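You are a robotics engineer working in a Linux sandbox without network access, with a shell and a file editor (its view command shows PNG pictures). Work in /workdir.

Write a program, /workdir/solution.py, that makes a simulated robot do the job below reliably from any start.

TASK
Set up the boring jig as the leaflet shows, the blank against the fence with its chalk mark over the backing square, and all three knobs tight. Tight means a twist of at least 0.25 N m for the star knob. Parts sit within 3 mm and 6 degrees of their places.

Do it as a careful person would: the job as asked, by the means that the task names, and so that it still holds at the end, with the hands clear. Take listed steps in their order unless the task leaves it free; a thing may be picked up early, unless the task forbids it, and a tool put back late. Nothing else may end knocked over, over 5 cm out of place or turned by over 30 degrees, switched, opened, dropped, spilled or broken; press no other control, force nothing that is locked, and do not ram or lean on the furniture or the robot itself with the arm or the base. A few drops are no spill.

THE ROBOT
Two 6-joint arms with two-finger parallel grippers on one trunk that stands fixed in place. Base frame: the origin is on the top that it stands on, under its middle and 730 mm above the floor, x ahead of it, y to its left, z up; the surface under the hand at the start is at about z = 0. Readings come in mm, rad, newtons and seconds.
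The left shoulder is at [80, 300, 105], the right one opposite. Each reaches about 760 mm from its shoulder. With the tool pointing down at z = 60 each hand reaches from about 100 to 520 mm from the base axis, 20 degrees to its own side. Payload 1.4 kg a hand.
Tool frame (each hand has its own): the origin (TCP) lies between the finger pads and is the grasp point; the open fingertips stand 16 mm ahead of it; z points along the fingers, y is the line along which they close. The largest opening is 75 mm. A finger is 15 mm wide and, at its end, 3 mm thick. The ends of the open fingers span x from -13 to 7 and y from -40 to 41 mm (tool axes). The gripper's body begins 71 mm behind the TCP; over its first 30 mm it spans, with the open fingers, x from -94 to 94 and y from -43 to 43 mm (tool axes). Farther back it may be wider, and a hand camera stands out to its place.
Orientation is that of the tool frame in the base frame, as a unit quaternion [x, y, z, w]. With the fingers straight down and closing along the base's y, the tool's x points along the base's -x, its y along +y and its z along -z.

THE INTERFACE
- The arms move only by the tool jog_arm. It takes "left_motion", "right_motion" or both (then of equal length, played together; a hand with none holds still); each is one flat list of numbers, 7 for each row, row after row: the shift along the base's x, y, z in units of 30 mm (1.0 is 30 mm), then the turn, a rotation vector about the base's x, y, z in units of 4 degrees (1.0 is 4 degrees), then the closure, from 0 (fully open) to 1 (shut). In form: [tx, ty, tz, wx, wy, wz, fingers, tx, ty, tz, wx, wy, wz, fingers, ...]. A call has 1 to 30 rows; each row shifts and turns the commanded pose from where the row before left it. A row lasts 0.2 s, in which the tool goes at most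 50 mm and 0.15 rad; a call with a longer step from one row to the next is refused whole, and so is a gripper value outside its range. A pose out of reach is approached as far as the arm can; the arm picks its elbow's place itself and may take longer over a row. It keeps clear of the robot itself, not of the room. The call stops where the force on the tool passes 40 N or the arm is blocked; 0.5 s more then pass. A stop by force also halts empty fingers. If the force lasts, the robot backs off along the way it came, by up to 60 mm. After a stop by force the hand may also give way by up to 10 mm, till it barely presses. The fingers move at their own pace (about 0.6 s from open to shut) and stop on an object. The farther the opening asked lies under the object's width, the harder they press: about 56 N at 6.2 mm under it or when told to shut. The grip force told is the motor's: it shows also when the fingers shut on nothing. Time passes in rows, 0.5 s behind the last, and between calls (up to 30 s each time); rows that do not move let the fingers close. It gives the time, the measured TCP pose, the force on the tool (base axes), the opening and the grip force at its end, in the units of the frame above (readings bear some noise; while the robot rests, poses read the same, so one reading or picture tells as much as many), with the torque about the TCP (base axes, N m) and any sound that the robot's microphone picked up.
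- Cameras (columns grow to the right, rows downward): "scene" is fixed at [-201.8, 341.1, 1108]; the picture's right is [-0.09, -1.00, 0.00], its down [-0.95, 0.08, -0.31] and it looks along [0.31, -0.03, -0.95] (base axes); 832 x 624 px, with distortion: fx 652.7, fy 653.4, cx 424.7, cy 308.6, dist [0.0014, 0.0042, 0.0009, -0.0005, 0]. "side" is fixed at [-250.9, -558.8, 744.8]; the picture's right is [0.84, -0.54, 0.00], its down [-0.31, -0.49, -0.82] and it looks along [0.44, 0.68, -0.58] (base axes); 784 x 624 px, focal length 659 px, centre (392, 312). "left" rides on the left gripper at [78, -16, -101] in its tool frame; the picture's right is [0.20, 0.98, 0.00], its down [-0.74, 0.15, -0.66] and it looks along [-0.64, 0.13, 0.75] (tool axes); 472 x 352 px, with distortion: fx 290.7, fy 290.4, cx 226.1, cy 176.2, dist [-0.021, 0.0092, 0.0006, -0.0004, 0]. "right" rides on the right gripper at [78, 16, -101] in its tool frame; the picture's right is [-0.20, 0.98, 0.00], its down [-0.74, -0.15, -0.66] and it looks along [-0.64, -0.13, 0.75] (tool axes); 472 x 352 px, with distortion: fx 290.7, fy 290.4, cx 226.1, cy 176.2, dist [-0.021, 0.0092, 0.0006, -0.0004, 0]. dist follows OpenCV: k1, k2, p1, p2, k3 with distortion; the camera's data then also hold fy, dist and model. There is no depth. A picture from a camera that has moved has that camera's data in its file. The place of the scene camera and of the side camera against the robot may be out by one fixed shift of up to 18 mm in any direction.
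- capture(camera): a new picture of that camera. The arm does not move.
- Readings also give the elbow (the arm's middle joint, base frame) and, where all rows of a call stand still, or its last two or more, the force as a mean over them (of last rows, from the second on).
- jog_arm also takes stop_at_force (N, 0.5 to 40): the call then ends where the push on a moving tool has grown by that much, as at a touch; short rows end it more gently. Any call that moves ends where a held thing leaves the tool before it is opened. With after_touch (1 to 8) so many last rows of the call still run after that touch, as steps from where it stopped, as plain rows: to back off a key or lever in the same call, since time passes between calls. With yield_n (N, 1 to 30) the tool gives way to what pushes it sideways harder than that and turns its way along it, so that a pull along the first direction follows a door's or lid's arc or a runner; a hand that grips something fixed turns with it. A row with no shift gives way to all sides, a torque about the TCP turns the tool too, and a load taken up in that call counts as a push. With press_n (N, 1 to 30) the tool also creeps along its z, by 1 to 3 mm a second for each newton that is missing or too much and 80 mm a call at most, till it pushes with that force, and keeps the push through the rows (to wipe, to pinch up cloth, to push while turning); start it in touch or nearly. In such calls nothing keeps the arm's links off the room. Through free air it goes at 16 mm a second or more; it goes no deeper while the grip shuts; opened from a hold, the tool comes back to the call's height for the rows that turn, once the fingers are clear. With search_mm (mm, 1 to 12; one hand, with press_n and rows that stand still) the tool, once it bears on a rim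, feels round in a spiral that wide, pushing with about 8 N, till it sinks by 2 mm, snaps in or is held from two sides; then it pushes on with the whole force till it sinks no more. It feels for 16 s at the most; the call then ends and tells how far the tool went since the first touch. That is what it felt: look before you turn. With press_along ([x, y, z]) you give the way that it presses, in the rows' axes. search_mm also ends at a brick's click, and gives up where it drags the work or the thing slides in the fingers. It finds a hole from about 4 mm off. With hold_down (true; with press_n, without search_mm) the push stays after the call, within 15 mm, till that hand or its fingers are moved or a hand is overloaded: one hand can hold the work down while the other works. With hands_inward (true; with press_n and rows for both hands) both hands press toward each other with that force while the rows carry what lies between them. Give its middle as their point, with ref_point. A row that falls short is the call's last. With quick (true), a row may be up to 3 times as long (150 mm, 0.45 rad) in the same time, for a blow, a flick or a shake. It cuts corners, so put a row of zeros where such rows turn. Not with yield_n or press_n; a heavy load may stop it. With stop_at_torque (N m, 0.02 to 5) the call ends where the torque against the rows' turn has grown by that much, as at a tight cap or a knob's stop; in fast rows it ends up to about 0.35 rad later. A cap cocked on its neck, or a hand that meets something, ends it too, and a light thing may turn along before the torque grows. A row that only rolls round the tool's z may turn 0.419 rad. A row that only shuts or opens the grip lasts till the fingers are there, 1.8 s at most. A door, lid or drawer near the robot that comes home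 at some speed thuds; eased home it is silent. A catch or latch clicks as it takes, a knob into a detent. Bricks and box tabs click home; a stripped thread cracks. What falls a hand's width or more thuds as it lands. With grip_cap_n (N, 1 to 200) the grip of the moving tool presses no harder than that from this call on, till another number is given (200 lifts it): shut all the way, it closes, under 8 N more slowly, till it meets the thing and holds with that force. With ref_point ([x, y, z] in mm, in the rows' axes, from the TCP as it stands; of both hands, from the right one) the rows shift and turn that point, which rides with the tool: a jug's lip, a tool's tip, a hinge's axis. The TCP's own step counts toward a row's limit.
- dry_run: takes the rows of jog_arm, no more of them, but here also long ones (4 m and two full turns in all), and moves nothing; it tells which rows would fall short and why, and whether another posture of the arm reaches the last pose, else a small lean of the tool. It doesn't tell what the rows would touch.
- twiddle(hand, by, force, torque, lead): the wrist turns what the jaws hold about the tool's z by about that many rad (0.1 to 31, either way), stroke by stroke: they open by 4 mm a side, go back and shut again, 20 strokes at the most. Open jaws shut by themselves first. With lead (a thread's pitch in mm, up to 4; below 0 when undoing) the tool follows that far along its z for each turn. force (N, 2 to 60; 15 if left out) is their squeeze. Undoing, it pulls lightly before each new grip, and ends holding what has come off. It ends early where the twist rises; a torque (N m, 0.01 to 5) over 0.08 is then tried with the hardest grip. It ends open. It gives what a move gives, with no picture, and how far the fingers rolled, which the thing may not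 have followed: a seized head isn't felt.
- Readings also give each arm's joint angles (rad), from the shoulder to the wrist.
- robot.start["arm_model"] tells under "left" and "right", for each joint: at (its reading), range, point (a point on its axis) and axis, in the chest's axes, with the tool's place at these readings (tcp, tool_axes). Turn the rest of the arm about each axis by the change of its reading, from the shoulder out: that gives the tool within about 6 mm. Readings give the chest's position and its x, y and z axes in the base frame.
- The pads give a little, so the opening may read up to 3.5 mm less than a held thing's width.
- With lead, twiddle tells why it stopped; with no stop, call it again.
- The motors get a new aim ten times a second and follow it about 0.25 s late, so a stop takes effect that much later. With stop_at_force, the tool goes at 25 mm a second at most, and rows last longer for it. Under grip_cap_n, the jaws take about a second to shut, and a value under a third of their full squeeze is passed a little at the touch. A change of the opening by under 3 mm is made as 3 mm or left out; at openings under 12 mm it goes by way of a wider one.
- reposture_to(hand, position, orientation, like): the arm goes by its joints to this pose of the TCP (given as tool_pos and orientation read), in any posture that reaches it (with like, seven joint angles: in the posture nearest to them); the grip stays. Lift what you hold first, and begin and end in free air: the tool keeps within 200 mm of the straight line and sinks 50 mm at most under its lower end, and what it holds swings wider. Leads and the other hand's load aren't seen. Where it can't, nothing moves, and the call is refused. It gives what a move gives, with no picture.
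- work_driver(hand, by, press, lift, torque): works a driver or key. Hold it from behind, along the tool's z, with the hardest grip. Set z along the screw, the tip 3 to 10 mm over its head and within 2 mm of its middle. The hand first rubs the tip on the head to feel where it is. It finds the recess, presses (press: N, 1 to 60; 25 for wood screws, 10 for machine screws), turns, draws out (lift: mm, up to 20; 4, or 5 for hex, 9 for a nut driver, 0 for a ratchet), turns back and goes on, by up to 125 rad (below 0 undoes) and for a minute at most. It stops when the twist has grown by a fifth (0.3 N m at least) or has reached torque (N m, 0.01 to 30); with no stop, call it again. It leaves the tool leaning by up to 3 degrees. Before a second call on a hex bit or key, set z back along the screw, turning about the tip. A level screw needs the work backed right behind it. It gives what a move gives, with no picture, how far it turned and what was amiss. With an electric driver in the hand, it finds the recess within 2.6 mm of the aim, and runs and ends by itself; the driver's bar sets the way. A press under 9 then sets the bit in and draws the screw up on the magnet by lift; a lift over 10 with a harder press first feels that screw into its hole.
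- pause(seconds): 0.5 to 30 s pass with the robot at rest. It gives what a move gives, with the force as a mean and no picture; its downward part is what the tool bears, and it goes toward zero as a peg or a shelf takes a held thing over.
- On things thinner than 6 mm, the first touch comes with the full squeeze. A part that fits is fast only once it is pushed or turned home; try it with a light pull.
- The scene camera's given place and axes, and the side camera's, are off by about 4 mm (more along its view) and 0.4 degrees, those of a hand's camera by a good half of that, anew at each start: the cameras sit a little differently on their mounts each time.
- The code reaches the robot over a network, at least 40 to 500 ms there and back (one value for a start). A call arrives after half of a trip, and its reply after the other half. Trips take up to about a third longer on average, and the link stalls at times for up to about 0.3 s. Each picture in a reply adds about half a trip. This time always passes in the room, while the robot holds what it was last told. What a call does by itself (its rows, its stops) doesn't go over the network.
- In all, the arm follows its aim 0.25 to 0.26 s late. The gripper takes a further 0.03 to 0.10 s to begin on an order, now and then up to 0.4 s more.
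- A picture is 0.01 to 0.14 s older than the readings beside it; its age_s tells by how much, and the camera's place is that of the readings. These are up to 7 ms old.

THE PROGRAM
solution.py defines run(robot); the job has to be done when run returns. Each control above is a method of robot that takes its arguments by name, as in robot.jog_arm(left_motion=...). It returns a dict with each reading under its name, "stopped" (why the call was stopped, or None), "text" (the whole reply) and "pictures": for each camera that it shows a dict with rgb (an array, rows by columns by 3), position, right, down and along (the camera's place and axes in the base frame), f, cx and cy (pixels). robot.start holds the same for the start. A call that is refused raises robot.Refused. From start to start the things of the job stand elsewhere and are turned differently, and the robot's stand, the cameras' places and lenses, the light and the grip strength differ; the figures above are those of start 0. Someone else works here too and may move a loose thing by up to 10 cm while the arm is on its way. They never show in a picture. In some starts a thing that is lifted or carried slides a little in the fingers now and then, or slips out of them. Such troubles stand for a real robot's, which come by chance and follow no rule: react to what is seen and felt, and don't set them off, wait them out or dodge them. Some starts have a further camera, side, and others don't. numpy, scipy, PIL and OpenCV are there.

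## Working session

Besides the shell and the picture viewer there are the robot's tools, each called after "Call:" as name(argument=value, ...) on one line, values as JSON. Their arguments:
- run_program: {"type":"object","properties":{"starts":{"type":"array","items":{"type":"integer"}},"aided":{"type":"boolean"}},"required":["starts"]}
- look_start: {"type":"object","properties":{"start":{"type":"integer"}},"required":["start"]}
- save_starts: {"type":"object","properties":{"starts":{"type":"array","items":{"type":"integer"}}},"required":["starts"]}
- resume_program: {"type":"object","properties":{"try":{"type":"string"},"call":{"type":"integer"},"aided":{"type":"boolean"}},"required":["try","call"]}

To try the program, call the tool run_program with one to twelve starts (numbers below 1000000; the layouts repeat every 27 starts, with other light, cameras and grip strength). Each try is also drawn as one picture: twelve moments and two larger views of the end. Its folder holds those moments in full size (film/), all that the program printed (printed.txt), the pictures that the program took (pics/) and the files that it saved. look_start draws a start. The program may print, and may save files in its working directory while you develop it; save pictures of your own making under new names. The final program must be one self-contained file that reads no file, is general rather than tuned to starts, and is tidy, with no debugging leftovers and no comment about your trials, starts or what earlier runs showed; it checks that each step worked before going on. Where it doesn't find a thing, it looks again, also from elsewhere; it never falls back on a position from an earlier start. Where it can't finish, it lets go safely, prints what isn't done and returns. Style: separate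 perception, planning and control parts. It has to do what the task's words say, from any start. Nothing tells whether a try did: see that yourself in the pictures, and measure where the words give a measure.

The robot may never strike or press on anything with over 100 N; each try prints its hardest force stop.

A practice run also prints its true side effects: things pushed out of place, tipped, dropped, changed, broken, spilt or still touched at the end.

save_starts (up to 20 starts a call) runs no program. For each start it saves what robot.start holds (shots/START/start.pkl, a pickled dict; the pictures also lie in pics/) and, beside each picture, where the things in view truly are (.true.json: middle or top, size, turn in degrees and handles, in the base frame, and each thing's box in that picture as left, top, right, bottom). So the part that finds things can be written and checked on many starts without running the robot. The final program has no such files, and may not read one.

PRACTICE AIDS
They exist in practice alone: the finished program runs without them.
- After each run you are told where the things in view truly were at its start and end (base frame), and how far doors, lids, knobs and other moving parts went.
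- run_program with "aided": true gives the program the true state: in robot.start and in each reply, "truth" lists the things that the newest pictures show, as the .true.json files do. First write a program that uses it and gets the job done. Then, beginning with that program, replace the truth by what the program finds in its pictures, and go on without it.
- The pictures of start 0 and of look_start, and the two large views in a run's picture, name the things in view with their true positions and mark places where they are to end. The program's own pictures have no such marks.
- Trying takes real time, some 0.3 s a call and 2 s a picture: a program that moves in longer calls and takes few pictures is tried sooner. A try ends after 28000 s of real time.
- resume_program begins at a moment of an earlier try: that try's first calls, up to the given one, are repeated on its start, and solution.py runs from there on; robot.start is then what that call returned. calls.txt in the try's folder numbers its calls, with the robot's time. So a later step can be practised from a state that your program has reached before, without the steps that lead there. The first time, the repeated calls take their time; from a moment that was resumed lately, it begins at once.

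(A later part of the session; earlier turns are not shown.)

```bash
cd /workdir && sed -n 95,152p src/7_eyes.py; cat src/B_job.py
```

```text
        return found[0].T if found and found[0].merit > 0.6 and found[0].support > 0.45 else None

    def find_leaflet(self, views):
        base, others = self.world.base.T, self.world.base.solids()[:1]
        found = [sighting for view in views
                 for sighting in detect(view, LEAFLET, base[:3, 3] + (310, 0, 0), (80, 170), 4, others, LEAFLET_FOOT,
                                        LEAFLET.rests[1], FACING_ROBOT, belief((.05, .05, 30), (30, 30, 1)))]
        best = max(found, key=lambda sighting: sighting.support * min(1, 0.5 + sighting.share), default=None)
        if best:
            log('leaflet', best.support, best.share, show(best.T))  #DEV
            self.world.things = [thing for thing in self.world.things if thing.kind is not LEAFLET]
            self.world.things.append(Thing(LEAFLET, best.T))

    def note(self, kind, sighting):
        """Enters a sighting as a new loose thing, or as news of one that was known there."""
        same = self.world.known_at(kind, sighting.T)
        if any(thing.seat is not None or thing.merit > sighting.merit for thing in same):
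            return
        thing = same[0] if same else Thing(kind, sighting.T)
        thing.T, thing.merit = sighting.T, sighting.merit
        self.world.things += [] if same else [thing]
        for spare in sorted(self.world.loose(kind), key=lambda thing: -thing.merit)[self.wanted(kind):]:
            self.world.forget(spare)
        self.world.forget_within(thing)

    def wanted(self, kind):
        return STOCK[kind] - sum(thing.kind is kind and thing.seat is not None for thing in self.world.things)

    def missing(self):
        return [kind for kind in STOCK if len(self.world.loose(kind)) < self.wanted(kind)]

    def rests(self, kind):
        """The rests in which a kind is to be looked for."""
        return kind.rests[:1] if kind in LONG_PARTS and kind not in self.world.upset else kind.rests

    def search_on(self, view, kind, floor, at, radius, count, rest, prior=None, sought=None):
        """Sightings of a kind on the top at one height; what is known for sure is not taken for it."""
        world = self.world
        ground = BASE if floor > COLLAR_TOP else BOARD if floor > 0 else None
        sure = [thing for thing in world.things if thing is not sought and (
            thing.seat is not None or (thing.kind not in (ground, HOLDER) and thing.merit > 0.8
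                                       and thing.kind.shape.radius > kind.shape.radius))]
        others = [solid for thing in sure for solid in thing.solids() if thing.seat is None or solid.high[2] > floor + 2.5]
        if ground is BASE:
            view = view.without(world.jig())
        return [sighting for sighting in detect(view, kind, at, radius, count, others, floor, rest, prior=prior)
                if kind is BOARD or -3 < floor - world.floors(sighting.T[:3, 3], 5)[0] < 12
                or floor == 0 and len(world.floors(sighting.T[:3, 3], -5)) == 1]

    def scan(self, view, kinds, centre=None, radius=(310, 480), thorough=False):
        """Looks all over a picture for things of some kinds; if thorough, in every rest and on every top."""
        world = self.world
        centre = world.base.T[:3, 3] + (0, 30, 0) if centre is None else centre
        for kind in kinds:
            boards = [board.T[:3, 3] for board in world.loose(BOARD)]
            places = [(0., centre, radius)] if thorough or kind is not WASHER else []
            places += [(COLLAR_TOP, at, 85) for at in boards if kind is WASHER]
            places += [(BOARD_TOP, at, 85) for at in boards if kind is KNOB or (thorough and kind.shape.radius < 70)]
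# ======================================================================================
# Control: the job
# ======================================================================================

class Job:
    """Works through the leaflet."""
    ATTEMPTS = 7
    SPOTS = ((-190, 0), (-190, -170), (-190, 170), (0, 260), (190, 260), (160, 0), (0, 0), (0, -280), (160, -280),
             (-190, -340), (-190, 340), (0, 420))  # about the base

    def __init__(self, robot):
        self.hands = Hands(robot)
        self.world, self.eyes, self.planner = self.hands.world, self.hands.eyes, self.hands.planner
        self.steps = leaflet_steps()
        self.parts = {}  # by step, the part that was last brought to it
        self.done = 0

    def first_views(self):
        """The views of the fixed cameras that show the base; if none does, the arms are moved out of their way."""
        eyes, world = self.eyes, self.world
        for inward in (None, False, True):
            for arm in self.hands.arms if inward is not None else ():
                self.hands.park(arm, inward)
            views = []
            for camera in eyes.fixed_cameras:
                view = eyes.fixed_view(camera, self.hands.robot.start["pictures"][camera] if inward is None else None)
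                seen = eyes.base_in(view, world.base and world.base.T)
                if seen is not None:
                    if world.base is None:
                        world.set_base(levelled(seen, BASE_HEIGHT))
                    eyes.register(camera, view, seen)
                    views.append(view)
            if views:
                return views
        raise Trouble("the base is not to be seen")

    def survey(self):
        """Finds the base, the leaflet and all parts, and calibrates the nearer arm."""
        eyes, world = self.eyes, self.world
        views = self.first_views()
        eyes.find_leaflet(views)
        for view in views:
            eyes.scan(view, eyes.missing())
        arm = min(self.hands.arms, key=lambda arm: np.linalg.norm(shoulder(arm.sign) - world.base.T[:3, 3] - (0, 60, 0)))
        self.persist(self.hands.prepare, arm)
        for view, _, _ in itertools.islice(self.outlooks(), len(views)):
            eyes.scan(view, STOCK)
        self.search([kind for kind in STOCK if kind is not HOLDER])
        log('survey', [(t.kind.name[-5:], *t.T[:3, 3].astype(int).tolist(), round(float(t.merit), 2)) for t in world.things], [k.name for k in eyes.missing()])  #DEV

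    def outlooks(self):
        """Views in which to seek, as (view, middle, radius).

        The fixed cameras come first. Then the hands look at what was glimpsed, at what no view has shown yet, and all round.
        """
        base, blind = self.world.base.T[:3, 3], self.world.bare_places()
        for inward in (False, True):
            for arm in self.hands.arms:
                if abs(shoulder(arm.sign)[1] - base[1]) < 520:
                    with contextlib.suppress(Trouble):
                        self.hands.park(arm, inward)
            for camera in self.eyes.corrections:
                view = self.eyes.fixed_view(camera)
                blind = self.eyes.unseen(view, blind)
                yield view, None, (310, 480)
        hints = self.eyes.hints()
        spots = [base + (*spot, -BASE_HEIGHT) for spot in self.SPOTS]
        for looks in itertools.count():
            crowding = (np.linalg.norm(blind[:, None] - blind, axis=2) < 70).sum(1)
            if not hints and len(blind) and looks < 14:
                place = blind[crowding.argmax()]
            elif hints or spots:
                place = (hints or spots).pop(0)
            else:
                return
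            blind = blind[np.linalg.norm(blind - place, axis=1) > 40]
            with contextlib.suppress(Trouble):
                for view in itertools.islice(self.hands.views_of(place), 1):
                    near = np.abs(blind - place).max(1) < 130
                    blind = np.vstack([blind[~near], self.eyes.unseen(view, blind[near])])
                    yield view, place, 150

    def search(self, kinds):
        """Looks from one place after another until none of the kinds is missing."""
        def lacking():
            return [kind for kind in self.eyes.missing() if kind in kinds]

        self.eyes.glimpses.clear()
        for view, middle, radius in self.outlooks() if lacking() else ():
            self.eyes.scan(view, self.eyes.missing(), middle, radius)
            self.eyes.scan(view, lacking(), middle, radius, thorough=True)
            snap(view, 'search', [(t.kind.shape, t.T) for t in self.world.things])  #DEV
            log('  search', [kind.name for kind in lacking()])  #DEV
            if not lacking():
                return

    def choose(self, kind):
        """The loose thing of a kind that promises the least trouble."""
        if not self.world.loose(kind):
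            self.search([kind])
        if not self.world.loose(kind):
            raise Trouble(f"no {kind.name} is to be seen")
        thing = max(self.world.loose(kind), key=lambda thing: thing.T[2, 2] + thing.merit / 10 - 0.4 * thing.attempts)
        thing.attempts += 1
        return thing

    def bring(self, step):
        """Takes a part to its seat, by way of pushes and stopovers if one grasp does not do; gives the arm that did it."""
        hands = self.hands
        thing = self.parts[step] = self.choose(step.kind)
        for _ in range(8):
            hands.inspect(thing)
            move = self.planner.next_move(thing, step) or self.planner.haul(thing)
            if move is None:
                raise Trouble(f"no grasp reaches the {step.kind.name}")
            log(' plan', move.arm.side, *((move.grasp.pitch, move.cost, move.opening, move.step is step, move.depth, move.stop[:3, 3]) if isinstance(move, Plan) else ('haul', move.shift)))  #DEV
            if hands.prepare(move.arm):
                continue
            if isinstance(move, Push):
                hands.push(thing, move)
                continue
            hands.carry(thing, move, to_seat=move.step is step)
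            if thing.seat is not None:
                return move.arm
        raise Trouble(f"the {step.kind.name} does not get to its place")

    def fit(self, step):
        """Does what is left of a step, and checks it by the twist of a knob or else by sight."""
        part = self.parts.get(step)
        if step.kind is BLANK and part and part.seat is None and in_place(part.T, self.world.base.T @ step.seat, 14, 8):
            part.seat = inverse(self.world.base.T) @ levelled(part.T, BASE_HEIGHT + step.seat[2, 3])
        arm = self.bring(step) if part is None or part.seat is None else self.planner.nearest_arm(part)
        part = self.parts[step]
        if step.kind is KNOB:
            self.hands.tighten(part, step.seat)
        elif step.kind is BLANK:
            self.hands.push_home(part, step.seat)
        else:
            self.hands.check(arm, part)

    def persist(self, action, subject):
        """Does something, anew after a trouble."""
        for attempts_left in reversed(range(self.ATTEMPTS)):
            try:
                return action(subject)
            except (Trouble, ValueError, cv2.error) as trouble:  # the last two come of fits to an unfit picture
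                log('TROUBLE', trouble, '' if isinstance(trouble, Trouble) else 'CRASH ' + __import__('traceback').format_exc())  #DEV
                if not attempts_left:
                    raise
                print(f"Trying again: {trouble}.")

    def work(self):
        if self.world.base is None:  #DEV
            self.survey()  #DEV
        #FINAL self.survey()
        for step in self.steps[self.done:]:
            if self.done in (SKIP(self) if callable(SKIP) else SKIP):  #DEV
                self.done += 1  #DEV
                continue  #DEV
            checkpoint(self.hands, done=self.done)  #DEV
            log('STEP', step.name)  #DEV
            self.planner.shunned.clear()
            self.persist(self.fit, step)
            self.done += 1

    def clear_hands(self):
        for arm in self.hands.arms:
            with contextlib.suppress(Trouble):
                self.hands.open_wide(arm)
                if arm.model.calibrated:
                    self.hands.park(arm)


def run(robot):
    job = Job(robot)
    try:
        job.work()
        print("The jig is set up.")
    except Exception as trouble:
        log('STOPPED', __import__('traceback').format_exc())  #DEV
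        print(f"Stopped: {trouble}. Not done: {', '.join(step.name for step in job.steps[job.done:])}.")
    finally:
        job.clear_hands()
```

```bash
cd /workdir && cat src/A_skills.py
```

```text
# ======================================================================================
# Control: going and looking
# ======================================================================================

class Scout:
    """Moves the arms through free air and looks at things."""

    def __init__(self, robot):
        self.robot = robot
        self.world = World()
        self.arms = [Arm(robot, side) for side in SIDES]
        self.eyes = Eyes(robot, self.arms, self.world)
        self.planner = Planner(self.arms, self.world)
        for arm in self.arms:
            arm.model.mount = inverse(arm.read_pose) @ camera_pose(robot.start["pictures"][arm.side])

    def route(self, arm, goal):
        return self.planner.route(arm, goal, max(arm.opening, arm.asked_opening), arm.load_points)

    def go(self, arm, goal):
        """Travels to a joint pose; the other arm makes way if it has to."""
        path = self.route(arm, goal) if self.planner.apart(arm, goal) > 40 else None
        if path is None:
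            self.park(self.planner.other(arm))
            path = self.route(arm, goal)
        if path is None or self.planner.apart(arm, goal) < 15:
            raise Trouble("there is no free way for the arm")
        arm.travel(path)

    def park(self, arm, inward=False):
        """Draws an arm in and swings it as far outward, or inward, as there is room."""
        for goal in self.planner.parking(arm)[::-1 if inward else 1]:
            if np.abs(goal - arm.joints).max() < 0.05:
                return
            path = self.route(arm, goal)
            if path:
                return arm.travel(path)

    def open_wide(self, arm):
        """Opens the fingers fully, after rising as far as it takes for them to have room."""
        if arm.asked_opening < FULL_OPENING:
            arm.lift(self.planner.headroom(arm))
            arm.grip(FULL_OPENING)

    def view_from(self, arm, tool):
        """Takes the open hand to a pose and gives its camera's view."""
        self.open_wide(arm)
        self.go(arm, arm.joints_for(tool))
        return self.eyes.hand_view(arm)

    def prepare(self, arm):
        """Calibrates an arm before its first work; tells whether that was needed."""
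        if arm.model.calibrated:
            return False
        self.open_wide(arm)
        shots = []
        for goal in self.planner.calibration_poses(arm):
            with contextlib.suppress(Trouble):
                self.go(arm, goal)
                shots.append(self.eyes.shot(arm))
        if not shots or not self.eyes.calibrate(arm, shots):
            raise Trouble(f"the {arm.side} hand's camera did not find the base")
        return True

    def views_of(self, point, subject=None):
        """Hand camera views of a point from one viewpoint after another, each unlike those before it."""
        def effort(arm):
            return np.linalg.norm(point[:2] - shoulder(arm.sign)[:2]) + (0 if arm.model.calibrated else 300)

        for arm in sorted(self.arms, key=effort):
            near = arm.load is None and effort(arm) < 700
            if near and next(self.planner.viewpoints(arm, point, left_out=[subject]), None):
                self.prepare(arm)
                self.open_wide(arm)
                tried = []
                for _, goal in self.planner.viewpoints(arm, point, left_out=[subject]):
                    eye = arm.model.tool(goal) @ arm.model.mount
                    if len(tried) < 4 and all(distance(eye, other) > 70 for other in tried):
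                        tried.append(eye)
                        with contextlib.suppress(Trouble):
                            self.go(arm, goal)
                            yield self.eyes.hand_view(arm)

    def inspect(self, thing):
        """Looks closely at a loose thing; if no camera gets a view of it, that is left to the hand that comes for it."""
        views = 0
        for view in itertools.islice(self.views_of(thing.T[:3, 3], thing), 2):
            views += 1
            if self.eyes.study(view, thing):
                return
        if views:
            self.world.forget(thing)
            raise Trouble(f"the {thing.kind.name} is not where it was")

    def find_base(self, arm):
        """Seeks the base anew with the fixed cameras."""
        self.park(arm)
        for camera in self.eyes.corrections:
            seen = self.eyes.base_in(self.eyes.fixed_view(camera), self.world.base.T, 130)
            log('  find base', camera, None if seen is None else difference(seen, self.world.base.T))  #DEV
            if seen is not None:
                return self.world.set_base(levelled(seen, BASE_HEIGHT))
        raise Trouble("the base is not to be seen")

    def check(self, arm, part):
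        """Makes sure by sight that a part is in its seat, and gives its pose; else it counts as loose again."""
        doubts = []
        for view in itertools.islice(itertools.chain([self.eyes.hand_view(arm)], self.views_of(part.T[:3, 3], part)), 3):
            seen = self.eyes.seen_at(view, part) if self.eyes.track_base(view) else None
            snap(view, 'check', [(part.kind.shape, part.T)] + ([(part.kind.shape, seen.T)] if seen else []), self.eyes.blockers(part))  #DEV
            if seen and seen.support and in_place(seen.T, part.T, 4.5, 5):
                return seen.T
            doubts += [seen] if seen else []
        if len(doubts) > 1:
            part.T, part.seat = max(doubts, key=lambda seen: seen.support).T, None
            raise Trouble(f"the {part.kind.name} is not in its seat")
        return part.T


# ======================================================================================
# Control: handling things
# ======================================================================================

# Where to try a part that does not go in at once, round by round:
# shifted along and across the fingers' faces, and turned by so many mm at its ends.
PECKS = (((0, 0, 0), (0, 0, 0), (.9, 0, 0), (-.9, 0, 0)),
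         ((0, 0, 0), (0, .9, 0), (0, -.9, 0), (0, 0, 1), (0, 0, -1), (1.7, 0, 0), (-1.7, 0, 0)),
         ((0, 0, 0), (1, 1, 0), (-1, -1, 0), (1, -1, 0), (-1, 1, 0)),
         ((0, 0, 0), (2.6, 0, 0), (-2.6, 0, 0), (0, 1.7, 0), (0, -1.7, 0), (0, 0, 1.8), (0, 0, -1.8)))
PRESS = 7  # how far the soft arm aims beyond what it is to touch


class Hands(Scout):
    """Takes, puts, pushes and screws."""

    # ---- taking

    def come_over(self, arm, thing, tool, rise):
        """Brings the open hand over a tool pose at a thing and looks; gives that pose for where the thing then is."""
        before = thing.T
        self.planner.shunned.append(tool)
        view = self.view_from(arm, shifted(tool, UP * rise))
        if thing.seat is not None:
            if not self.eyes.track_base(view):
                self.find_base(arm)
                raise Trouble("the base does not show clearly")
        elif not self.eyes.study(view, thing):
            raise Trouble(f"the {thing.kind.name} is not under the hand")
        thing.T = nearest_alike(thing.kind, thing.T, before)
        if not in_place(thing.T, before, 12, 15):
            self.planner.shunned.pop()
            raise Trouble(f"the {thing.kind.name} has moved")
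        return thing.T @ inverse(before) @ tool

    def come_down(self, arm, tool, rise, opening):
        """Lowers the fingers to a tool pose."""
        arm.grip(opening)
        arm.settle(shifted(tool, UP * rise * 0.6), 1)
        arm.creep(tool)
        if distance(arm.tool, tool) > 3.5:
            arm.glide(shifted(tool, UP * rise))
            raise Trouble("the fingers met something on their way down")

    def take(self, thing, plan):
        arm, grasp = plan.arm, plan.grasp
        rise = pick_rise(thing, thing.T @ grasp.T)
        tool = self.come_over(arm, thing, thing.T @ grasp.T, rise)
        self.come_down(arm, tool, rise, plan.opening)
        held = inverse(arm.tool) @ thing.T
        arm.grip(0)
        log('    gripped', arm.opening, grasp.width, arm.reply[arm.side + '_grip_force'])  #DEV
        if not -6.5 < arm.opening - grasp.width < 4.5:
            self.withdraw(arm, plan.opening, rise)
            raise Trouble(f"the fingers did not close on the {thing.kind.name}")
        self.planner.shunned.pop()
        self.world.forget(thing)
        arm.hold(thing, shifted(held, (0, inverse(grasp.T)[1, 3] - held[1, 3], 0)))
        arm.lift(rise)

    def withdraw(self, arm, opening, rise):
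        """Opens a little, rises clear and opens fully."""
        arm.grip(opening)
        arm.lift(rise)
        self.open_wide(arm)

    # ---- putting

    def goal(self, plan, nudge=offset()):
        """The tool pose that brings the held thing to its stop, or to an offset from that."""
        base = self.world.base.T
        return base @ nudged(plan.stop, nudge) @ inverse(plan.arm.held)

    def sight(self, plan, closely):
        """Looks at the base and, if closely, at how the thing lies in the fingers; tells whether the base showed."""
        arm = plan.arm
        kind, view = arm.load.kind, self.eyes.hand_view(arm)
        arm.load.T = arm.tool @ arm.held
        found = not plan.step.touch or self.eyes.track_base(view, arm.load.solids())
        if closely:
            fit = self.eyes.in_hand(view, arm)
            held = nearest_alike(kind, inverse(arm.tool) @ fit.T, arm.held)
            if fit.support > 0.3 and self.planner.still_fits(plan, held):
                arm.held = held
        snap(view, 'sight' if found else 'lost', [(kind.shape, arm.tool @ arm.held), (BASE.shape, self.world.base.T)], self.world.fitted())  #DEV
        return found

    def hover(self, plan):
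        """Brings the held thing over its place and looks, anew if the place turns out to be elsewhere."""
        arm, rise = plan.arm, UP * (plan.depth + LOOK_RISE)
        for _ in range(3):
            above = shifted(self.goal(plan), rise)
            if not in_place(arm.tool, above, 8, 8):
                self.go(arm, arm.joints_for(above))
            checkpoint(self, plan=plan)  #DEV
            if not self.sight(plan, closely=True):
                self.find_base(arm)
            elif distance(shifted(self.goal(plan), rise), above) < 14:
                return
        raise Trouble(f"the place of the {arm.load.kind.name} does not show clearly")

    def above_touch(self, plan):
        """How far the held thing is above the height at which it can first touch."""
        return (plan.arm.tool - self.goal(plan))[2, 3] - plan.depth

    def take_as_touching(self, plan):
        """Moves the held thing along the camera's line of sight, which pictures leave open, so that it just touches."""
        arm = plan.arm
        ray = arm.tool[:3, :3] @ (arm.model.mount - arm.held)[:3, 3]
        arm.held = inverse(arm.tool) @ shifted(arm.tool @ arm.held, -ray * (self.above_touch(plan) + 0.2) / ray[2])

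    def gauge(self, plan):
        """Sets the held thing down just beside its place, to learn by touch how it lies in the fingers."""
        arm, goal = plan.arm, self.goal(plan)
        beside = shifted(goal, UP * plan.depth + goal[:3, 1] * np.copysign(6, -goal[:3, 1] @ self.world.base.T[:3, 1]))
        arm.ease(shifted(beside, UP * 6))
        for press in (PRESS - 1, PRESS + 4):
            arm.ease(shifted(beside, -UP * press), 4)
            log('    gauge', (arm.tool - beside)[:3, 3], arm.force)  #DEV
            if self.above_touch(plan) > 3 - press:
                self.take_as_touching(plan)
                break
        arm.glide(shifted(arm.tool, UP * 5))

    def enter(self, plan, spots, gauged):
        """Pecks at one spot after another until the held thing sinks in or its thread takes; tells whether it did."""
        arm = plan.arm
        for i, spot in enumerate(spots):
            def touch():
                goal = self.goal(plan, offset(yaw=spot[2] / plan.step.kind.shape.radius / DEG))
                return shifted(goal, spot[0] * np.cross(goal[:3, 1], UP) + spot[1] * goal[:3, 1] + UP * plan.depth)

            arm.settle(shifted(touch(), UP * 3.5), 0.6 if i else 1.5)
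            if not i:
                self.sight(plan, closely=False)
                if np.abs(arm.tool - touch())[:2, 3].max() > 0.5:
                    arm.settle(shifted(touch(), UP * 3.5), 0.6)
            arm.ease(shifted(touch(), -UP * PRESS), 4)
            log('    peck', spot, (arm.tool - touch())[:3, 3], arm.force)  #DEV
            if gauged and self.above_touch(plan) > 0.6:
                self.take_as_touching(plan)
            elif self.above_touch(plan) > 3:  # it has slid down in the fingers
                arm.held = inverse(arm.tool) @ shifted(arm.tool @ arm.held, -UP * self.above_touch(plan))
                return False
            elif plan.step.kind is KNOB:
                arm.play(arm.aims(swung(shifted(touch(), -UP * 4), (self.world.base.T @ plan.stop)[:3, 3], angle)
                                  for angle in np.linspace(0, plan.step.onward[-1][2], 13)[1:]), stop_at_torque=0.35)
                if not arm.lifts_freely():
                    return True
                continue
            elif self.above_touch(plan) < -min(2.5, plan.step.touch - plan.step.leeway):
                return True
            arm.glide(shifted(arm.tool, UP * 4))
        return False

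    def lower(self, plan):
        """Lowers a thing that has entered its place; tells whether it came near enough to its seat."""
        arm, goal = plan.arm, self.goal(plan)
        for _ in range(int(plan.depth / 8) + 3):
            before = (arm.tool - goal)[2, 3]
            if before < 0.6:
                break
            arm.ease(shifted(goal, UP * max(before - 9, -3)), 4)
            log('    lower', (arm.tool - goal)[:3, 3], arm.force)  #DEV
            if before - (arm.tool - goal)[2, 3] < min(2.5, 0.25 * before):
                break
        return self.above_touch(plan) + plan.step.touch < plan.step.leeway

    def let_go(self, arm, seat=None):
        """Leaves the held thing where it is, fitted at a seat or else loose."""
        thing, arm.load = arm.load, None
        thing.T, thing.seat = arm.tool @ arm.held if seat is None else self.world.base.T @ seat, seat
        self.world.things.append(thing)
        arm.lift(0.5)
        self.withdraw(arm, max(arm.width + 1.5, arm.opening + 1.5) + RELEASE, pick_rise(thing, arm.tool))

    def lay_down(self, plan):
        """Sets the held thing down loose at the plan's stop."""
        thing = plan.arm.load
        self.hover(plan)
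        self.lower(plan)
        if self.above_touch(plan) > 9:
            self.planner.shunned.append(self.goal(plan))
            raise Trouble(f"the {thing.kind.name} does not come down")
        self.let_go(plan.arm)
        thing.T = pose((self.world.base.T @ plan.step.seat)[:3, :3], thing.T[:3, 3])

    def put(self, plan):
        """Brings the held thing to its seat, a knob onto the start of its thread, and lets go."""
        arm, step, kind = plan.arm, plan.step, plan.step.kind
        gauged = kind.shape.radius < 60
        self.planner.shunned.append(self.goal(plan))
        for spots in PECKS:
            self.hover(plan)
            if gauged:
                self.gauge(plan)
            if self.enter(plan, spots, gauged) and (kind is KNOB or self.lower(plan)):
                break
            arm.lift(LOOK_RISE - self.above_touch(plan))
        else:
            raise Trouble(f"the {kind.name} does not go into its place")
        self.planner.shunned.pop()
        if kind is KNOB:  # under a twist, the fingers come to lie on two lobes each
            closing = self.world.base.T[:3, :3].T @ arm.tool[:3, 1]
            yaw = np.arctan2(-closing[0], closing[1]) + (30 * DEG if arm.opening > 39 else 0)
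            return self.let_go(arm, pose(rot_z(yaw), plan.stop[:3, 3]))
        last = offset()
        for last in step.onward:
            arm.glide(self.goal(plan, last), 2.5)
            log('    onward', difference(arm.tool, self.goal(plan, last))[3:], arm.force)  #DEV
        if kind is PIN:  # pushed outward, the pins leave the blank the most room
            arm.ease(self.goal(plan, offset(x=2.5 * np.sign(plan.stop[0, 3]), z=self.above_touch(plan) + plan.depth)))
        end = nudged(plan.stop, last)
        self.let_go(arm, shifted(end, UP * (step.seat - end)[2, 3]))

    def free_hand(self, plan):
        """After a trouble: lays down what the hand still holds, or notes about where it fell."""
        arm, thing = plan.arm, plan.arm.load
        with contextlib.suppress(Trouble):
            arm.width = arm.opening
            if arm.opening > 1 and arm.lifts_freely():
                arm.lift(np.clip(LOOK_RISE - self.above_touch(plan), 0, 55))
                return self.lay_down(self.planner.way_back(plan))
        if arm.load:
            with contextlib.suppress(Trouble):
                at = (arm.tool @ arm.held)[:3, 3]
                fall = apply(arm.tool @ arm.held, thing.kind.points)[:, 2].min() - self.world.floors(at)[0]
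                if arm.opening > 1:
                    arm.glide(shifted(arm.tool, -UP * (fall + 2)), stop_at_force=10)
                else:
                    arm.held = inverse(arm.tool) @ shifted(arm.tool @ arm.held, -UP * fall)
            self.let_go(arm)

    def carry(self, thing, plan, to_seat):
        """Takes a thing and puts it in its seat or lays it down; come what may, the hand ends empty."""
        try:
            self.take(thing, plan)
            self.put(plan) if to_seat else self.lay_down(plan)
        finally:
            if plan.arm.load:
                log('FREE HAND', plan.arm.opening, repr(sys.exc_info()[1]))  #DEV
                self.free_hand(plan)

    # ---- pushing and screwing

    def push(self, thing, push, home=False):
        """Pushes a thing with shut fingers; if it is to go home, the aim goes on until they are past its way's end."""
        arm, before = push.arm, thing.T
        start = self.come_over(arm, thing, push.start, PUSH_RISE)
        shift = (thing.T @ inverse(before))[:3, :3] @ push.shift
        ahead = unit(shift)
        end = shifted(start, shift + PUSH_GAP * ahead)
        try:
            self.come_down(arm, start, PUSH_RISE, 0)
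            arm.glide(shifted(end, ahead * 6 * home), 3)
            log('    pushed', (arm.tool - end)[:3, 3] @ ahead, arm.force)  #DEV
            for beyond in (7, 10, 13) if home else ():
                if (arm.tool - end)[:3, 3] @ ahead < 1.5:
                    arm.ease(shifted(end, ahead * beyond), 4)
                    log('    pushed', (arm.tool - end)[:3, 3] @ ahead, arm.force)  #DEV
            thing.T = shifted(thing.T, shift)
            self.planner.shunned.pop()
            arm.glide(shifted(arm.tool, -ahead * 7))
            arm.lift(PUSH_RISE)
        finally:
            self.open_wide(arm)

    def push_home(self, part, seat):
        """Pushes a part on the base against the fence, again if a gap still shows."""
        for _ in range(3):
            shift = self.world.base.T[:3, 1] * max((seat - part.seat)[1, 3], 1)
            while True:
                push = self.planner.push(part, shift, asides=(0, 10, 20))
                if push is None:
                    raise Trouble(f"the fingers have no room to push the {part.kind.name}")
                if not self.prepare(push.arm):
                    break
            self.push(part, push, home=True)
            part.seat, part.T = seat, self.world.base.T @ seat
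            seen = self.check(push.arm, part)
            gap = (seat - inverse(self.world.base.T) @ seen)[1, 3]
            log('  gap', gap)  #DEV
            if gap < 1.5:
                return
            part.seat = shifted(seat, (0, -gap, 0))
            part.T = self.world.base.T @ part.seat

    def tighten(self, knob, seat):
        """Runs a knob that is on its thread down to the seat and tightens it."""
        while True:
            wrench = self.planner.wrench(knob)
            if wrench is None:
                raise Trouble("the wrist has no room to turn the star knob")
            arm, grasp, span = wrench
            if not self.prepare(arm):
                break
        log(' wrench', arm.side, grasp.pitch, np.degrees(span))  #DEV
        rise = pick_rise(knob, knob.T @ grasp.T)
        tool = self.come_over(arm, knob, knob.T @ grasp.T, rise)
        self.come_down(arm, tool, rise, KNOB_OPENING)
        screwing = Screwing(arm, tool, knob.T[:3, 3], span, (knob.seat - seat)[2, 3])
        try:
            screwing.finish()
        finally:
            knob.seat = nudged(knob.seat, offset(z=-screwing.sunk(screwing.turned), yaw=screwing.angle / DEG))
            knob.T = self.world.base.T @ knob.seat
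            self.withdraw(arm, KNOB_OPENING, rise)


class Screwing:
    """Turns a knob down its stud stroke by stroke; angles count from the pose in which it is first gripped."""
    LOBE = 60 * DEG
    TIGHT = 0.6  # N m as read; the wrist's own friction makes up about 0.15 of it

    def __init__(self, arm, tool, centre, span, length):
        self.arm, self.tool, self.centre, self.length = arm, tool, centre, length
        self.low, self.high = span
        self.angle = self.turned = 0.

    def sunk(self, turned):
        return min(turned / (2 * np.pi) * THREAD_PITCH, self.length)

    def swing(self, angle, holding, **options):
        """Turns the hand to an angle; tells whether it got there."""
        steps = np.linspace(0, angle - self.angle, int(abs(angle - self.angle) / 0.135) + 2)[1:]
        poses = [shifted(swung(self.tool, self.centre, self.angle + step), -UP * self.sunk(self.turned - holding * step))
                 for step in steps]
        done = self.arm.play(self.arm.aims(poses), **options)
        if not done:
            angle += turn_of(self.arm.tool[:3, :3] @ poses[-1][:3, :3].T)[2]
            angle += 2 * np.pi * (angle < self.low - 0.2)
        self.turned += holding * (self.angle - angle)
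        self.angle = angle
        log('    swing', done, np.degrees(angle), self.turned / 2 / np.pi, (self.arm.tool - self.tool)[:3, 3], self.arm.torque[2], self.arm.opening)  #DEV
        return done

    def grip(self):
        """Goes back by whole lobes as far as the wrist can, and grips."""
        self.arm.grip(KNOB_OPENING)
        lobes = (self.high - self.angle + 0.02) // self.LOBE
        if lobes > 0 and not self.swing(self.angle + lobes * self.LOBE, False):
            raise Trouble("the hand was stopped on its way round the star knob")
        if distance(self.arm.aim, self.arm.read_pose) > 7:
            self.arm.rest()
            self.swing(self.angle, False)
        self.arm.grip(0)
        if not 33 < self.arm.opening < 44:
            raise Trouble("the fingers did not close on the star knob")

    def finish(self):
        """Runs the knob down in long strokes until the twist rises, then tightens it in short steps."""
        self.grip()
        snug, twists = False, [0.]
        while self.turned < 2 * np.pi * (self.length / THREAD_PITCH + 3):
            if self.angle - self.low < 9 * DEG:
                self.grip()
            if snug:
                self.swing(self.angle - 7 * DEG, True)
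                twists.append(self.arm.torque[2])
                if twists[-1] > self.TIGHT and twists[-2] > 0.7 * self.TIGHT:
                    return self.swing(self.angle + 4 * DEG, True)
                snug = len(twists) < 6 or max(twists[-3:]) > 0.3
            else:
                snug, twists = not self.swing(self.low, True, stop_at_torque=0.3), [0.]
        raise Trouble("the star knob does not get tight")
```

```bash
cd /workdir && sed -n 1,300p src/8_planning.py
```

```text
# ======================================================================================
# Planning
# ======================================================================================

def offset(x=0., y=0., z=0., yaw=0.):
    """A nudge by so many mm and degrees."""
    return np.array([0, 0, yaw * DEG, x, y, z])


@dataclass(eq=False)
class Step:
    """One part to fit.

    seat: its pose in the base's frame. touch: how far above the seat it can first touch.
    stops: the offsets from the seat to which it may be lowered, the best first.
    onward: offsets from that stop through which it is then led before it is let go.
    leeway: how far above its seat it may be let go.
    ground: what the fingers must clear there.
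    """
    kind: Kind
    seat: np.ndarray
    touch: float
    where: str = ""
    stops: tuple = (offset(),)
    onward: tuple = ()
    leeway: float = 2.
    ground: list = field(default_factory=lambda: BASE.shape.solids)

    @property
    def name(self):
        return f"{self.where} {self.kind.name}".strip()


THREAD_LENGTH, THREAD_PITCH = 5.4, 1.25
LOOK_RISE = 13  # how far above its first touch a held part is looked at
RELEASE = 6  # how much wider than a part the fingers open to let it go
PUSH_GAP, PUSH_RISE = 5, 45  # how far behind a thing the fingers come down to push it, and from how high
KNOB_OPENING = 56  # at which the fingers can go round a knob


def leaflet_steps():
    """The parts in the leaflet's order.

    The blank comes down askew, clear of the pins, and is swung in between them to a finger's width from the fence.
    """
    def pair(kind, places, z, touch, **details):
        return [Step(kind, pose(at=(*place, z)), touch, where, **details) for place, where in zip(places, ("left", "right"))]

    thread = dict(stops=(offset(z=THREAD_LENGTH),), onward=(offset(yaw=-45), offset(yaw=-90)))
    return [Step(SQUARE, pose(at=(*POCKET, -6)), 12, leeway=6.5, ground=FINGER_NOTCHES + BASE.shape.solids[1:]),
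            Step(FENCE, pose(at=(0, FENCE_STUDS[0][1], 15)), 40),
            *pair(WASHER, FENCE_STUDS, 31.5, 10, stops=(offset(z=3),), leeway=8.3),
            *pair(KNOB, FENCE_STUDS, 45, 7, **thread),
            *pair(PIN, INNER_HOLES, 2, 16, stops=(offset(), offset(z=7)), leeway=10.5),
            Step(HEEL, pose(at=(*HEEL_POCKET, 9)), 4),
            Step(BLANK, pose(at=(5, 10.4, 11)), 22, stops=(offset(-0.5, -21.3, 1.5, 12),), leeway=4.5,
                 onward=(offset(3.5, 1.9, 0, -1), offset(1.9, 5.4, 0, -6), offset(0.5, 9.3, 0, -12),
                         offset(0.5, 9.3, -2.5, -12))),
            Step(BAR, pose(rot_z(np.pi / 2), (*CLAMP_STUD, 29)), 21),
            Step(KNOB, pose(at=(*CLAMP_STUD, 48)), 7, "clamp", **thread)]


def alike_poses(kind, T):
    """The poses in which a thing looks as it does at T."""
    count = kind.folds or 24
    flips = [np.eye(3)] if kind in (KNOB, PIN, BLANK) else [np.eye(3), rot_x(np.pi)]
    return [T @ pose(rot_z(2 * np.pi * k / count) @ flip) for flip in flips for k in range(count)]


def nearest_alike(kind, T, other):
    """Of the poses that look like T, the one that is turned the least against another."""
    T = max(alike_poses(kind, T), key=lambda option: np.trace(option[:3, :3].T @ other[:3, :3]))
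    return T if kind.folds else pose(aligning(other[:3, 2], T[:3, 2]) @ other[:3, :3], T[:3, 3])


def tidied(kind, T):
    """The same placement, named so that the thing's z points up and a round thing's y lies level."""
    if kind not in (KNOB, PIN, BLANK) and T[2, 2] < -0.5:
        T = T @ pose(rot_x(np.pi))
    if not kind.folds:
        T = T @ pose(rot_z(np.arctan2(T[2, 1], T[2, 0]) if abs(T[2, 2]) < 0.95 else -yaw_of(T)))
    return T


@dataclass(eq=False)
class Grasp:
    """The tool's pose in a thing's frame, the width it closes on and how much it is disliked."""
    T: np.ndarray
    width: float
    pitch: float
    cost: float


def make_grasps(widths, tips, pitches=(0, 12, -12, 24, -24, 35, -35, 45, -43), liked=0, shifts=(0,)):
    """Grasps from above: widths by yaw, the fingertips' heights in the thing, and leans toward the camera."""
    corners = np.array([(7, 0, 16.4), (-5.6, 0, 16.4)])
    grasps = []
    for (yaw, width), (rank, tip), pitch, shift in itertools.product(widths.items(), enumerate(tips), pitches, shifts):
        R = rot_z(yaw * DEG) @ TOOL_DOWN @ rot_y(-pitch * DEG)
        height = tip - ((corners - PINCH) @ R[2]).min()
        at = rot_z(yaw * DEG) @ (shift, 0, height) - R @ PINCH
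        grasps.append(Grasp(pose(R, at), width, pitch, abs(pitch - liked) / 20 + rank + ((shift - shifts[0]) / 16) ** 2))
    return grasps


def side_grasps(widths, height):
    """Grasps from the side and from below, at a height on the axis of a thing that may have fallen over."""
    turns = [(rot_z(yaw * DEG) @ TOOL_DOWN @ rot_y(-pitch * DEG), width, pitch)
             for yaw, width in widths.items() for pitch in range(60, 301, 15)]
    return [Grasp(pose(R, UP * height - R @ PINCH), width, pitch, 2.5) for R, width, pitch in turns]


def face_grasps(width):
    """Grasps of a knob that stands on edge, by its top and the end of its hub."""
    turns = [rot_z(spin * DEG) @ rot_x(np.pi / 2) @ rot_z(flip) for spin in range(0, 360, 15) for flip in (0, np.pi)]
    return [Grasp(pose(R, R @ (0, 0, -15)), width, 90, 3.5) for R in turns]


def all_round(width, step=15):
    return dict.fromkeys(range(0, 360, step), width)


PINCH = np.array([-1, 0, 10.])  # the point between the pads that a grasp brings to the thing's middle
HEEL_WIDTHS = {0: 24, 90: 36, 180: 24, 270: 36}
KNOB_WIDTHS = {yaw: 38 if yaw % 60 == 0 else 42 for yaw in range(0, 360, 30)}
GRASPS = {
    SQUARE: make_grasps(all_round(50, 90), (-3,), shifts=(-2, 15, -15)),
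    FENCE: make_grasps(all_round(40, 180), (-8,), (0, 8, 16, 24, -12, 35, -24), liked=16, shifts=(8, 25, -15, 50, -40)),
    WASHER: make_grasps(all_round(24), (-5, -2.2)),
    KNOB: make_grasps(KNOB_WIDTHS, (0.5, 4)) + side_grasps(KNOB_WIDTHS, 5) + face_grasps(24),
    PIN: make_grasps(all_round(20), (2, 6, 9)) + side_grasps(all_round(20), 7),
    HEEL: make_grasps(HEEL_WIDTHS, (-4,)) + side_grasps(HEEL_WIDTHS, 0),
    BLANK: make_grasps(all_round(46, 180), (-4,), shifts=(0, -15, 15, -45, 45)),
    BAR: make_grasps(all_round(28, 180), (-4,), shifts=(0, -15, 15, -35, 35)),
}


@dataclass
class Plan:
    """How one arm takes a thing to its stop, a pose in the base's frame at or near the step's seat."""
    arm: object
    grasp: Grasp
    opening: float
    step: Step
    stop: np.ndarray
    cost: float
    origin: np.ndarray

    @property
    def depth(self):
        """How far the thing sinks from its first touch to the stop."""
        return self.step.touch - self.stop[2, 3] + self.step.seat[2, 3]


@dataclass
class Push:
    """A push with shut fingers: the tool's pose just behind the thing, and how the thing is to shift."""
    arm: object
    start: np.ndarray
    shift: np.ndarray


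def from_above(tool, steepest=56):
    """Whether the tool leans by less than so many degrees and closes about level."""
    return tool[2, 2] < -np.cos(steepest * DEG) and abs(tool[2, 1]) < 0.35


def pick_rise(thing, tool):
    """How far above its grasp the hand waits and looks."""
    top = apply(thing.T, thing.kind.shape.corners)[:, 2].max()
    return max(top + 14 - apply(tool, (0, 0, 16.4))[2], 26)


def ball_gap(a, b):
    return (np.linalg.norm(a[:, None, :3] - b[:, :3], axis=2) - a[:, 3:] - b[:, 3]).min()


class Planner:
    """Chooses grasps, viewpoints and free paths."""

    def __init__(self, arms, world):
        self.arms, self.world = arms, world
        self.random = np.random.default_rng(0)
        self.shunned = []  # tool poses at which something went wrong

    def obstacles(self, *left_out):
        return self.world.solids(*left_out) + self.world.walls + STAND

    def clearance(self, arm, q, opening, solids, load=None, floor=0., other_arm=True):
        """The room left round an arm at the given joints; load is a set of points in the tool frame."""
        frames = arm.model.frames(q)
        spheres = arm_balls(frames, arm.sign)
        upper = len(LINK_BALLS[arm.sign][1])
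        hand = [finger_points(opening)] + ([] if load is None else [load])
        hand = np.vstack([np.c_[points, np.zeros(len(points))] for points in hand]
                         + [np.c_[PALM_POINTS, np.full(len(PALM_POINTS), 5)]])
        hand[:, :3] = apply(frames[6], hand[:, :3])
        body = np.vstack([hand, spheres[upper:] + (0, 0, 0, 4)])
        points, radii = body[:, :3], body[:, 3]
        room = min((points[:, 2] - radii).min() - floor, 40)
        low, high = (points - radii[:, None]).min(0), (points + radii[:, None]).max(0)
        for solid in solids:
            if max((solid.low - high).max(), (low - solid.high).max()) < room:
                room = min(room, (solid.gap(points) - radii).min())
        ends = np.vstack([hand[::7], spheres[-len(LINK_BALLS[arm.sign][6]):]])
        room = min(room, ball_gap(ends, spheres[:upper]) + 12)  # the balls are roomy
        return min(room, self.apart(arm, q) - 10) if other_arm else room

    def apart(self, arm, q):
        """The gap between an arm at the given joints and the other arm."""
        other = self.other(arm)
        return ball_gap(self.arm_spheres(arm, q), self.arm_spheres(other, other.joints))

    def other(self, arm):
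        return self.arms[1 - self.arms.index(arm)]

    def nearest_arm(self, thing):
        return min(self.arms, key=lambda arm: distance(arm.tool, thing.T) + (0 if arm.model.calibrated else 1000))

    @staticmethod
    def arm_spheres(arm, q):
        frames = arm.model.frames(q)
        hand = np.vstack([balls((-45, 0, -80), (-25, 0, -60), 80), balls((0, 0, -10), (0, 0, -10), 50)])
        return np.vstack([arm_balls(frames, arm.sign), np.c_[apply(frames[6], hand[:, :3]), hand[:, 3]]])

    # ---- paths

    def lifted(self, arm, q, height, load):
        """Joints that bring the lowest point of the hand and its load up to a height, leaning out if need be."""
        tool = arm.model.tool(q)
        points = np.vstack([finger_points(FULL_OPENING)[::5]] + ([] if load is None else [load]))
        if apply(tool, points)[:, 2].min() >= height:
            return q
        across = np.cross(unit(np.r_[tool[:2, 3] - shoulder(arm.sign)[:2], 0]), UP)
        for lean, back in ((0, 0), (6, 0), (12, 0), (20, 0), (20, 30), (30, 60)):
            T = nudged(tool, np.r_[across * lean * DEG, back * np.cross(across, UP)])
            result = arm.model.joints_for(shifted(T, UP * (height - apply(T, points)[:, 2].min())))
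            if result is not None:
                return result
        return None

    def route(self, arm, goal, opening, load=None, left_out=(), other_arm=True):
        """Joint waypoints of a free path from where the arm is to the goal, as low as may be, or None."""
        solids = self.obstacles(*left_out) + GUARDED
        margin = 12 if arm.model.calibrated else 30

        def room(q):
            return self.clearance(arm, q, opening, solids, load, other_arm=other_arm)

        def free(path):
            for a, b in zip(path, path[1:]):
                count = int(np.abs((b - a) * (500, 450, 330, 240, 170, 130)).sum() / 18) + 1
                need = min(margin, room(a) - 1.5, room(b) - 1.5)
                if any(room(a + (b - a) * k / count) < need for k in range(1, count)):
                    return False
            return all(room(q) > min(margin, room(path[0]), room(path[-1])) - 1.5 for q in path[1:-1])

        start = arm.joints
        if distance(arm.tool, arm.model.tool(goal)) < 50 and free([start, goal]):
            return [goal]
        ends = []
        for height in (50, 72, 100, 125, 160)[0 if arm.model.calibrated else 2:]:
            a, b = self.lifted(arm, start, height, load), self.lifted(arm, goal, height, load)
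            if a is not None and b is not None and free([start, a]) and free([b, goal]):
                ends.append((a, b))
                if free([a, b]):
                    return [a, b, goal]
        for attempt in range(120 if ends else 0):
            a, b = ends[-1 - attempt % min(len(ends), 2)]
            via = np.array([0, 0.05, 1.35, 1.45, np.pi / 2, 0]) + self.random.normal(size=6) * min(attempt / 60, 0.4)
            shares = self.random.random(2) if attempt else (0.5, 0.5)
            via[[0, 5]] += (a + (b - a) * shares[0])[0], (a + (b - a) * shares[1])[5]
            via = np.clip(via, JOINT_LOW + 0.05, JOINT_HIGH - 0.05)
            first, last = np.r_[a[0], via[1:]], np.r_[b[0], via[1:]]
            for path in ([a, via, b], [a, first, last, b]):
                if min(room(q) for q in path[1:-1]) > margin and free(path):
                    return path + [goal]
        return None

    def parking(self, arm):
        """Joint poses in which an arm is drawn in and out of the way, from its own side toward the middle."""
        poses = [np.array([-swing * DEG, lift, elbow, 1.5, np.pi / 2, 0])
                 for swing in (50, 30, 10, -15, -40) for lift, elbow in ((-0.15, 1.6), (-0.5, 1.9))]
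        solids = self.obstacles()
        return [q for q in poses if self.clearance(arm, q, FULL_OPENING, solids, arm.load_points, other_arm=False) > 35]

    def headroom(self, arm):
        """How far the hand has to rise before its fingers can open fully."""
        solids, openings = self.obstacles(), np.linspace(arm.opening, FULL_OPENING, 4)
        for rise in range(0, 72, 8):
            q = arm.model.joints_for(shifted(arm.tool, UP * rise))
            if q is None or all(self.clearance(arm, q, opening, solids, other_arm=False) > 5 for opening in openings):
                break
        return rise

    # ---- viewpoints

    def viewpoints(self, arm, point, ranges=(200, 250, 160), leans=(0, 18, -18, 35, -35), margin=15, left_out=()):
        """(cost, joints) from which the hand's camera has a point in plain view above the fingers."""
        mount = arm.model.mount
```

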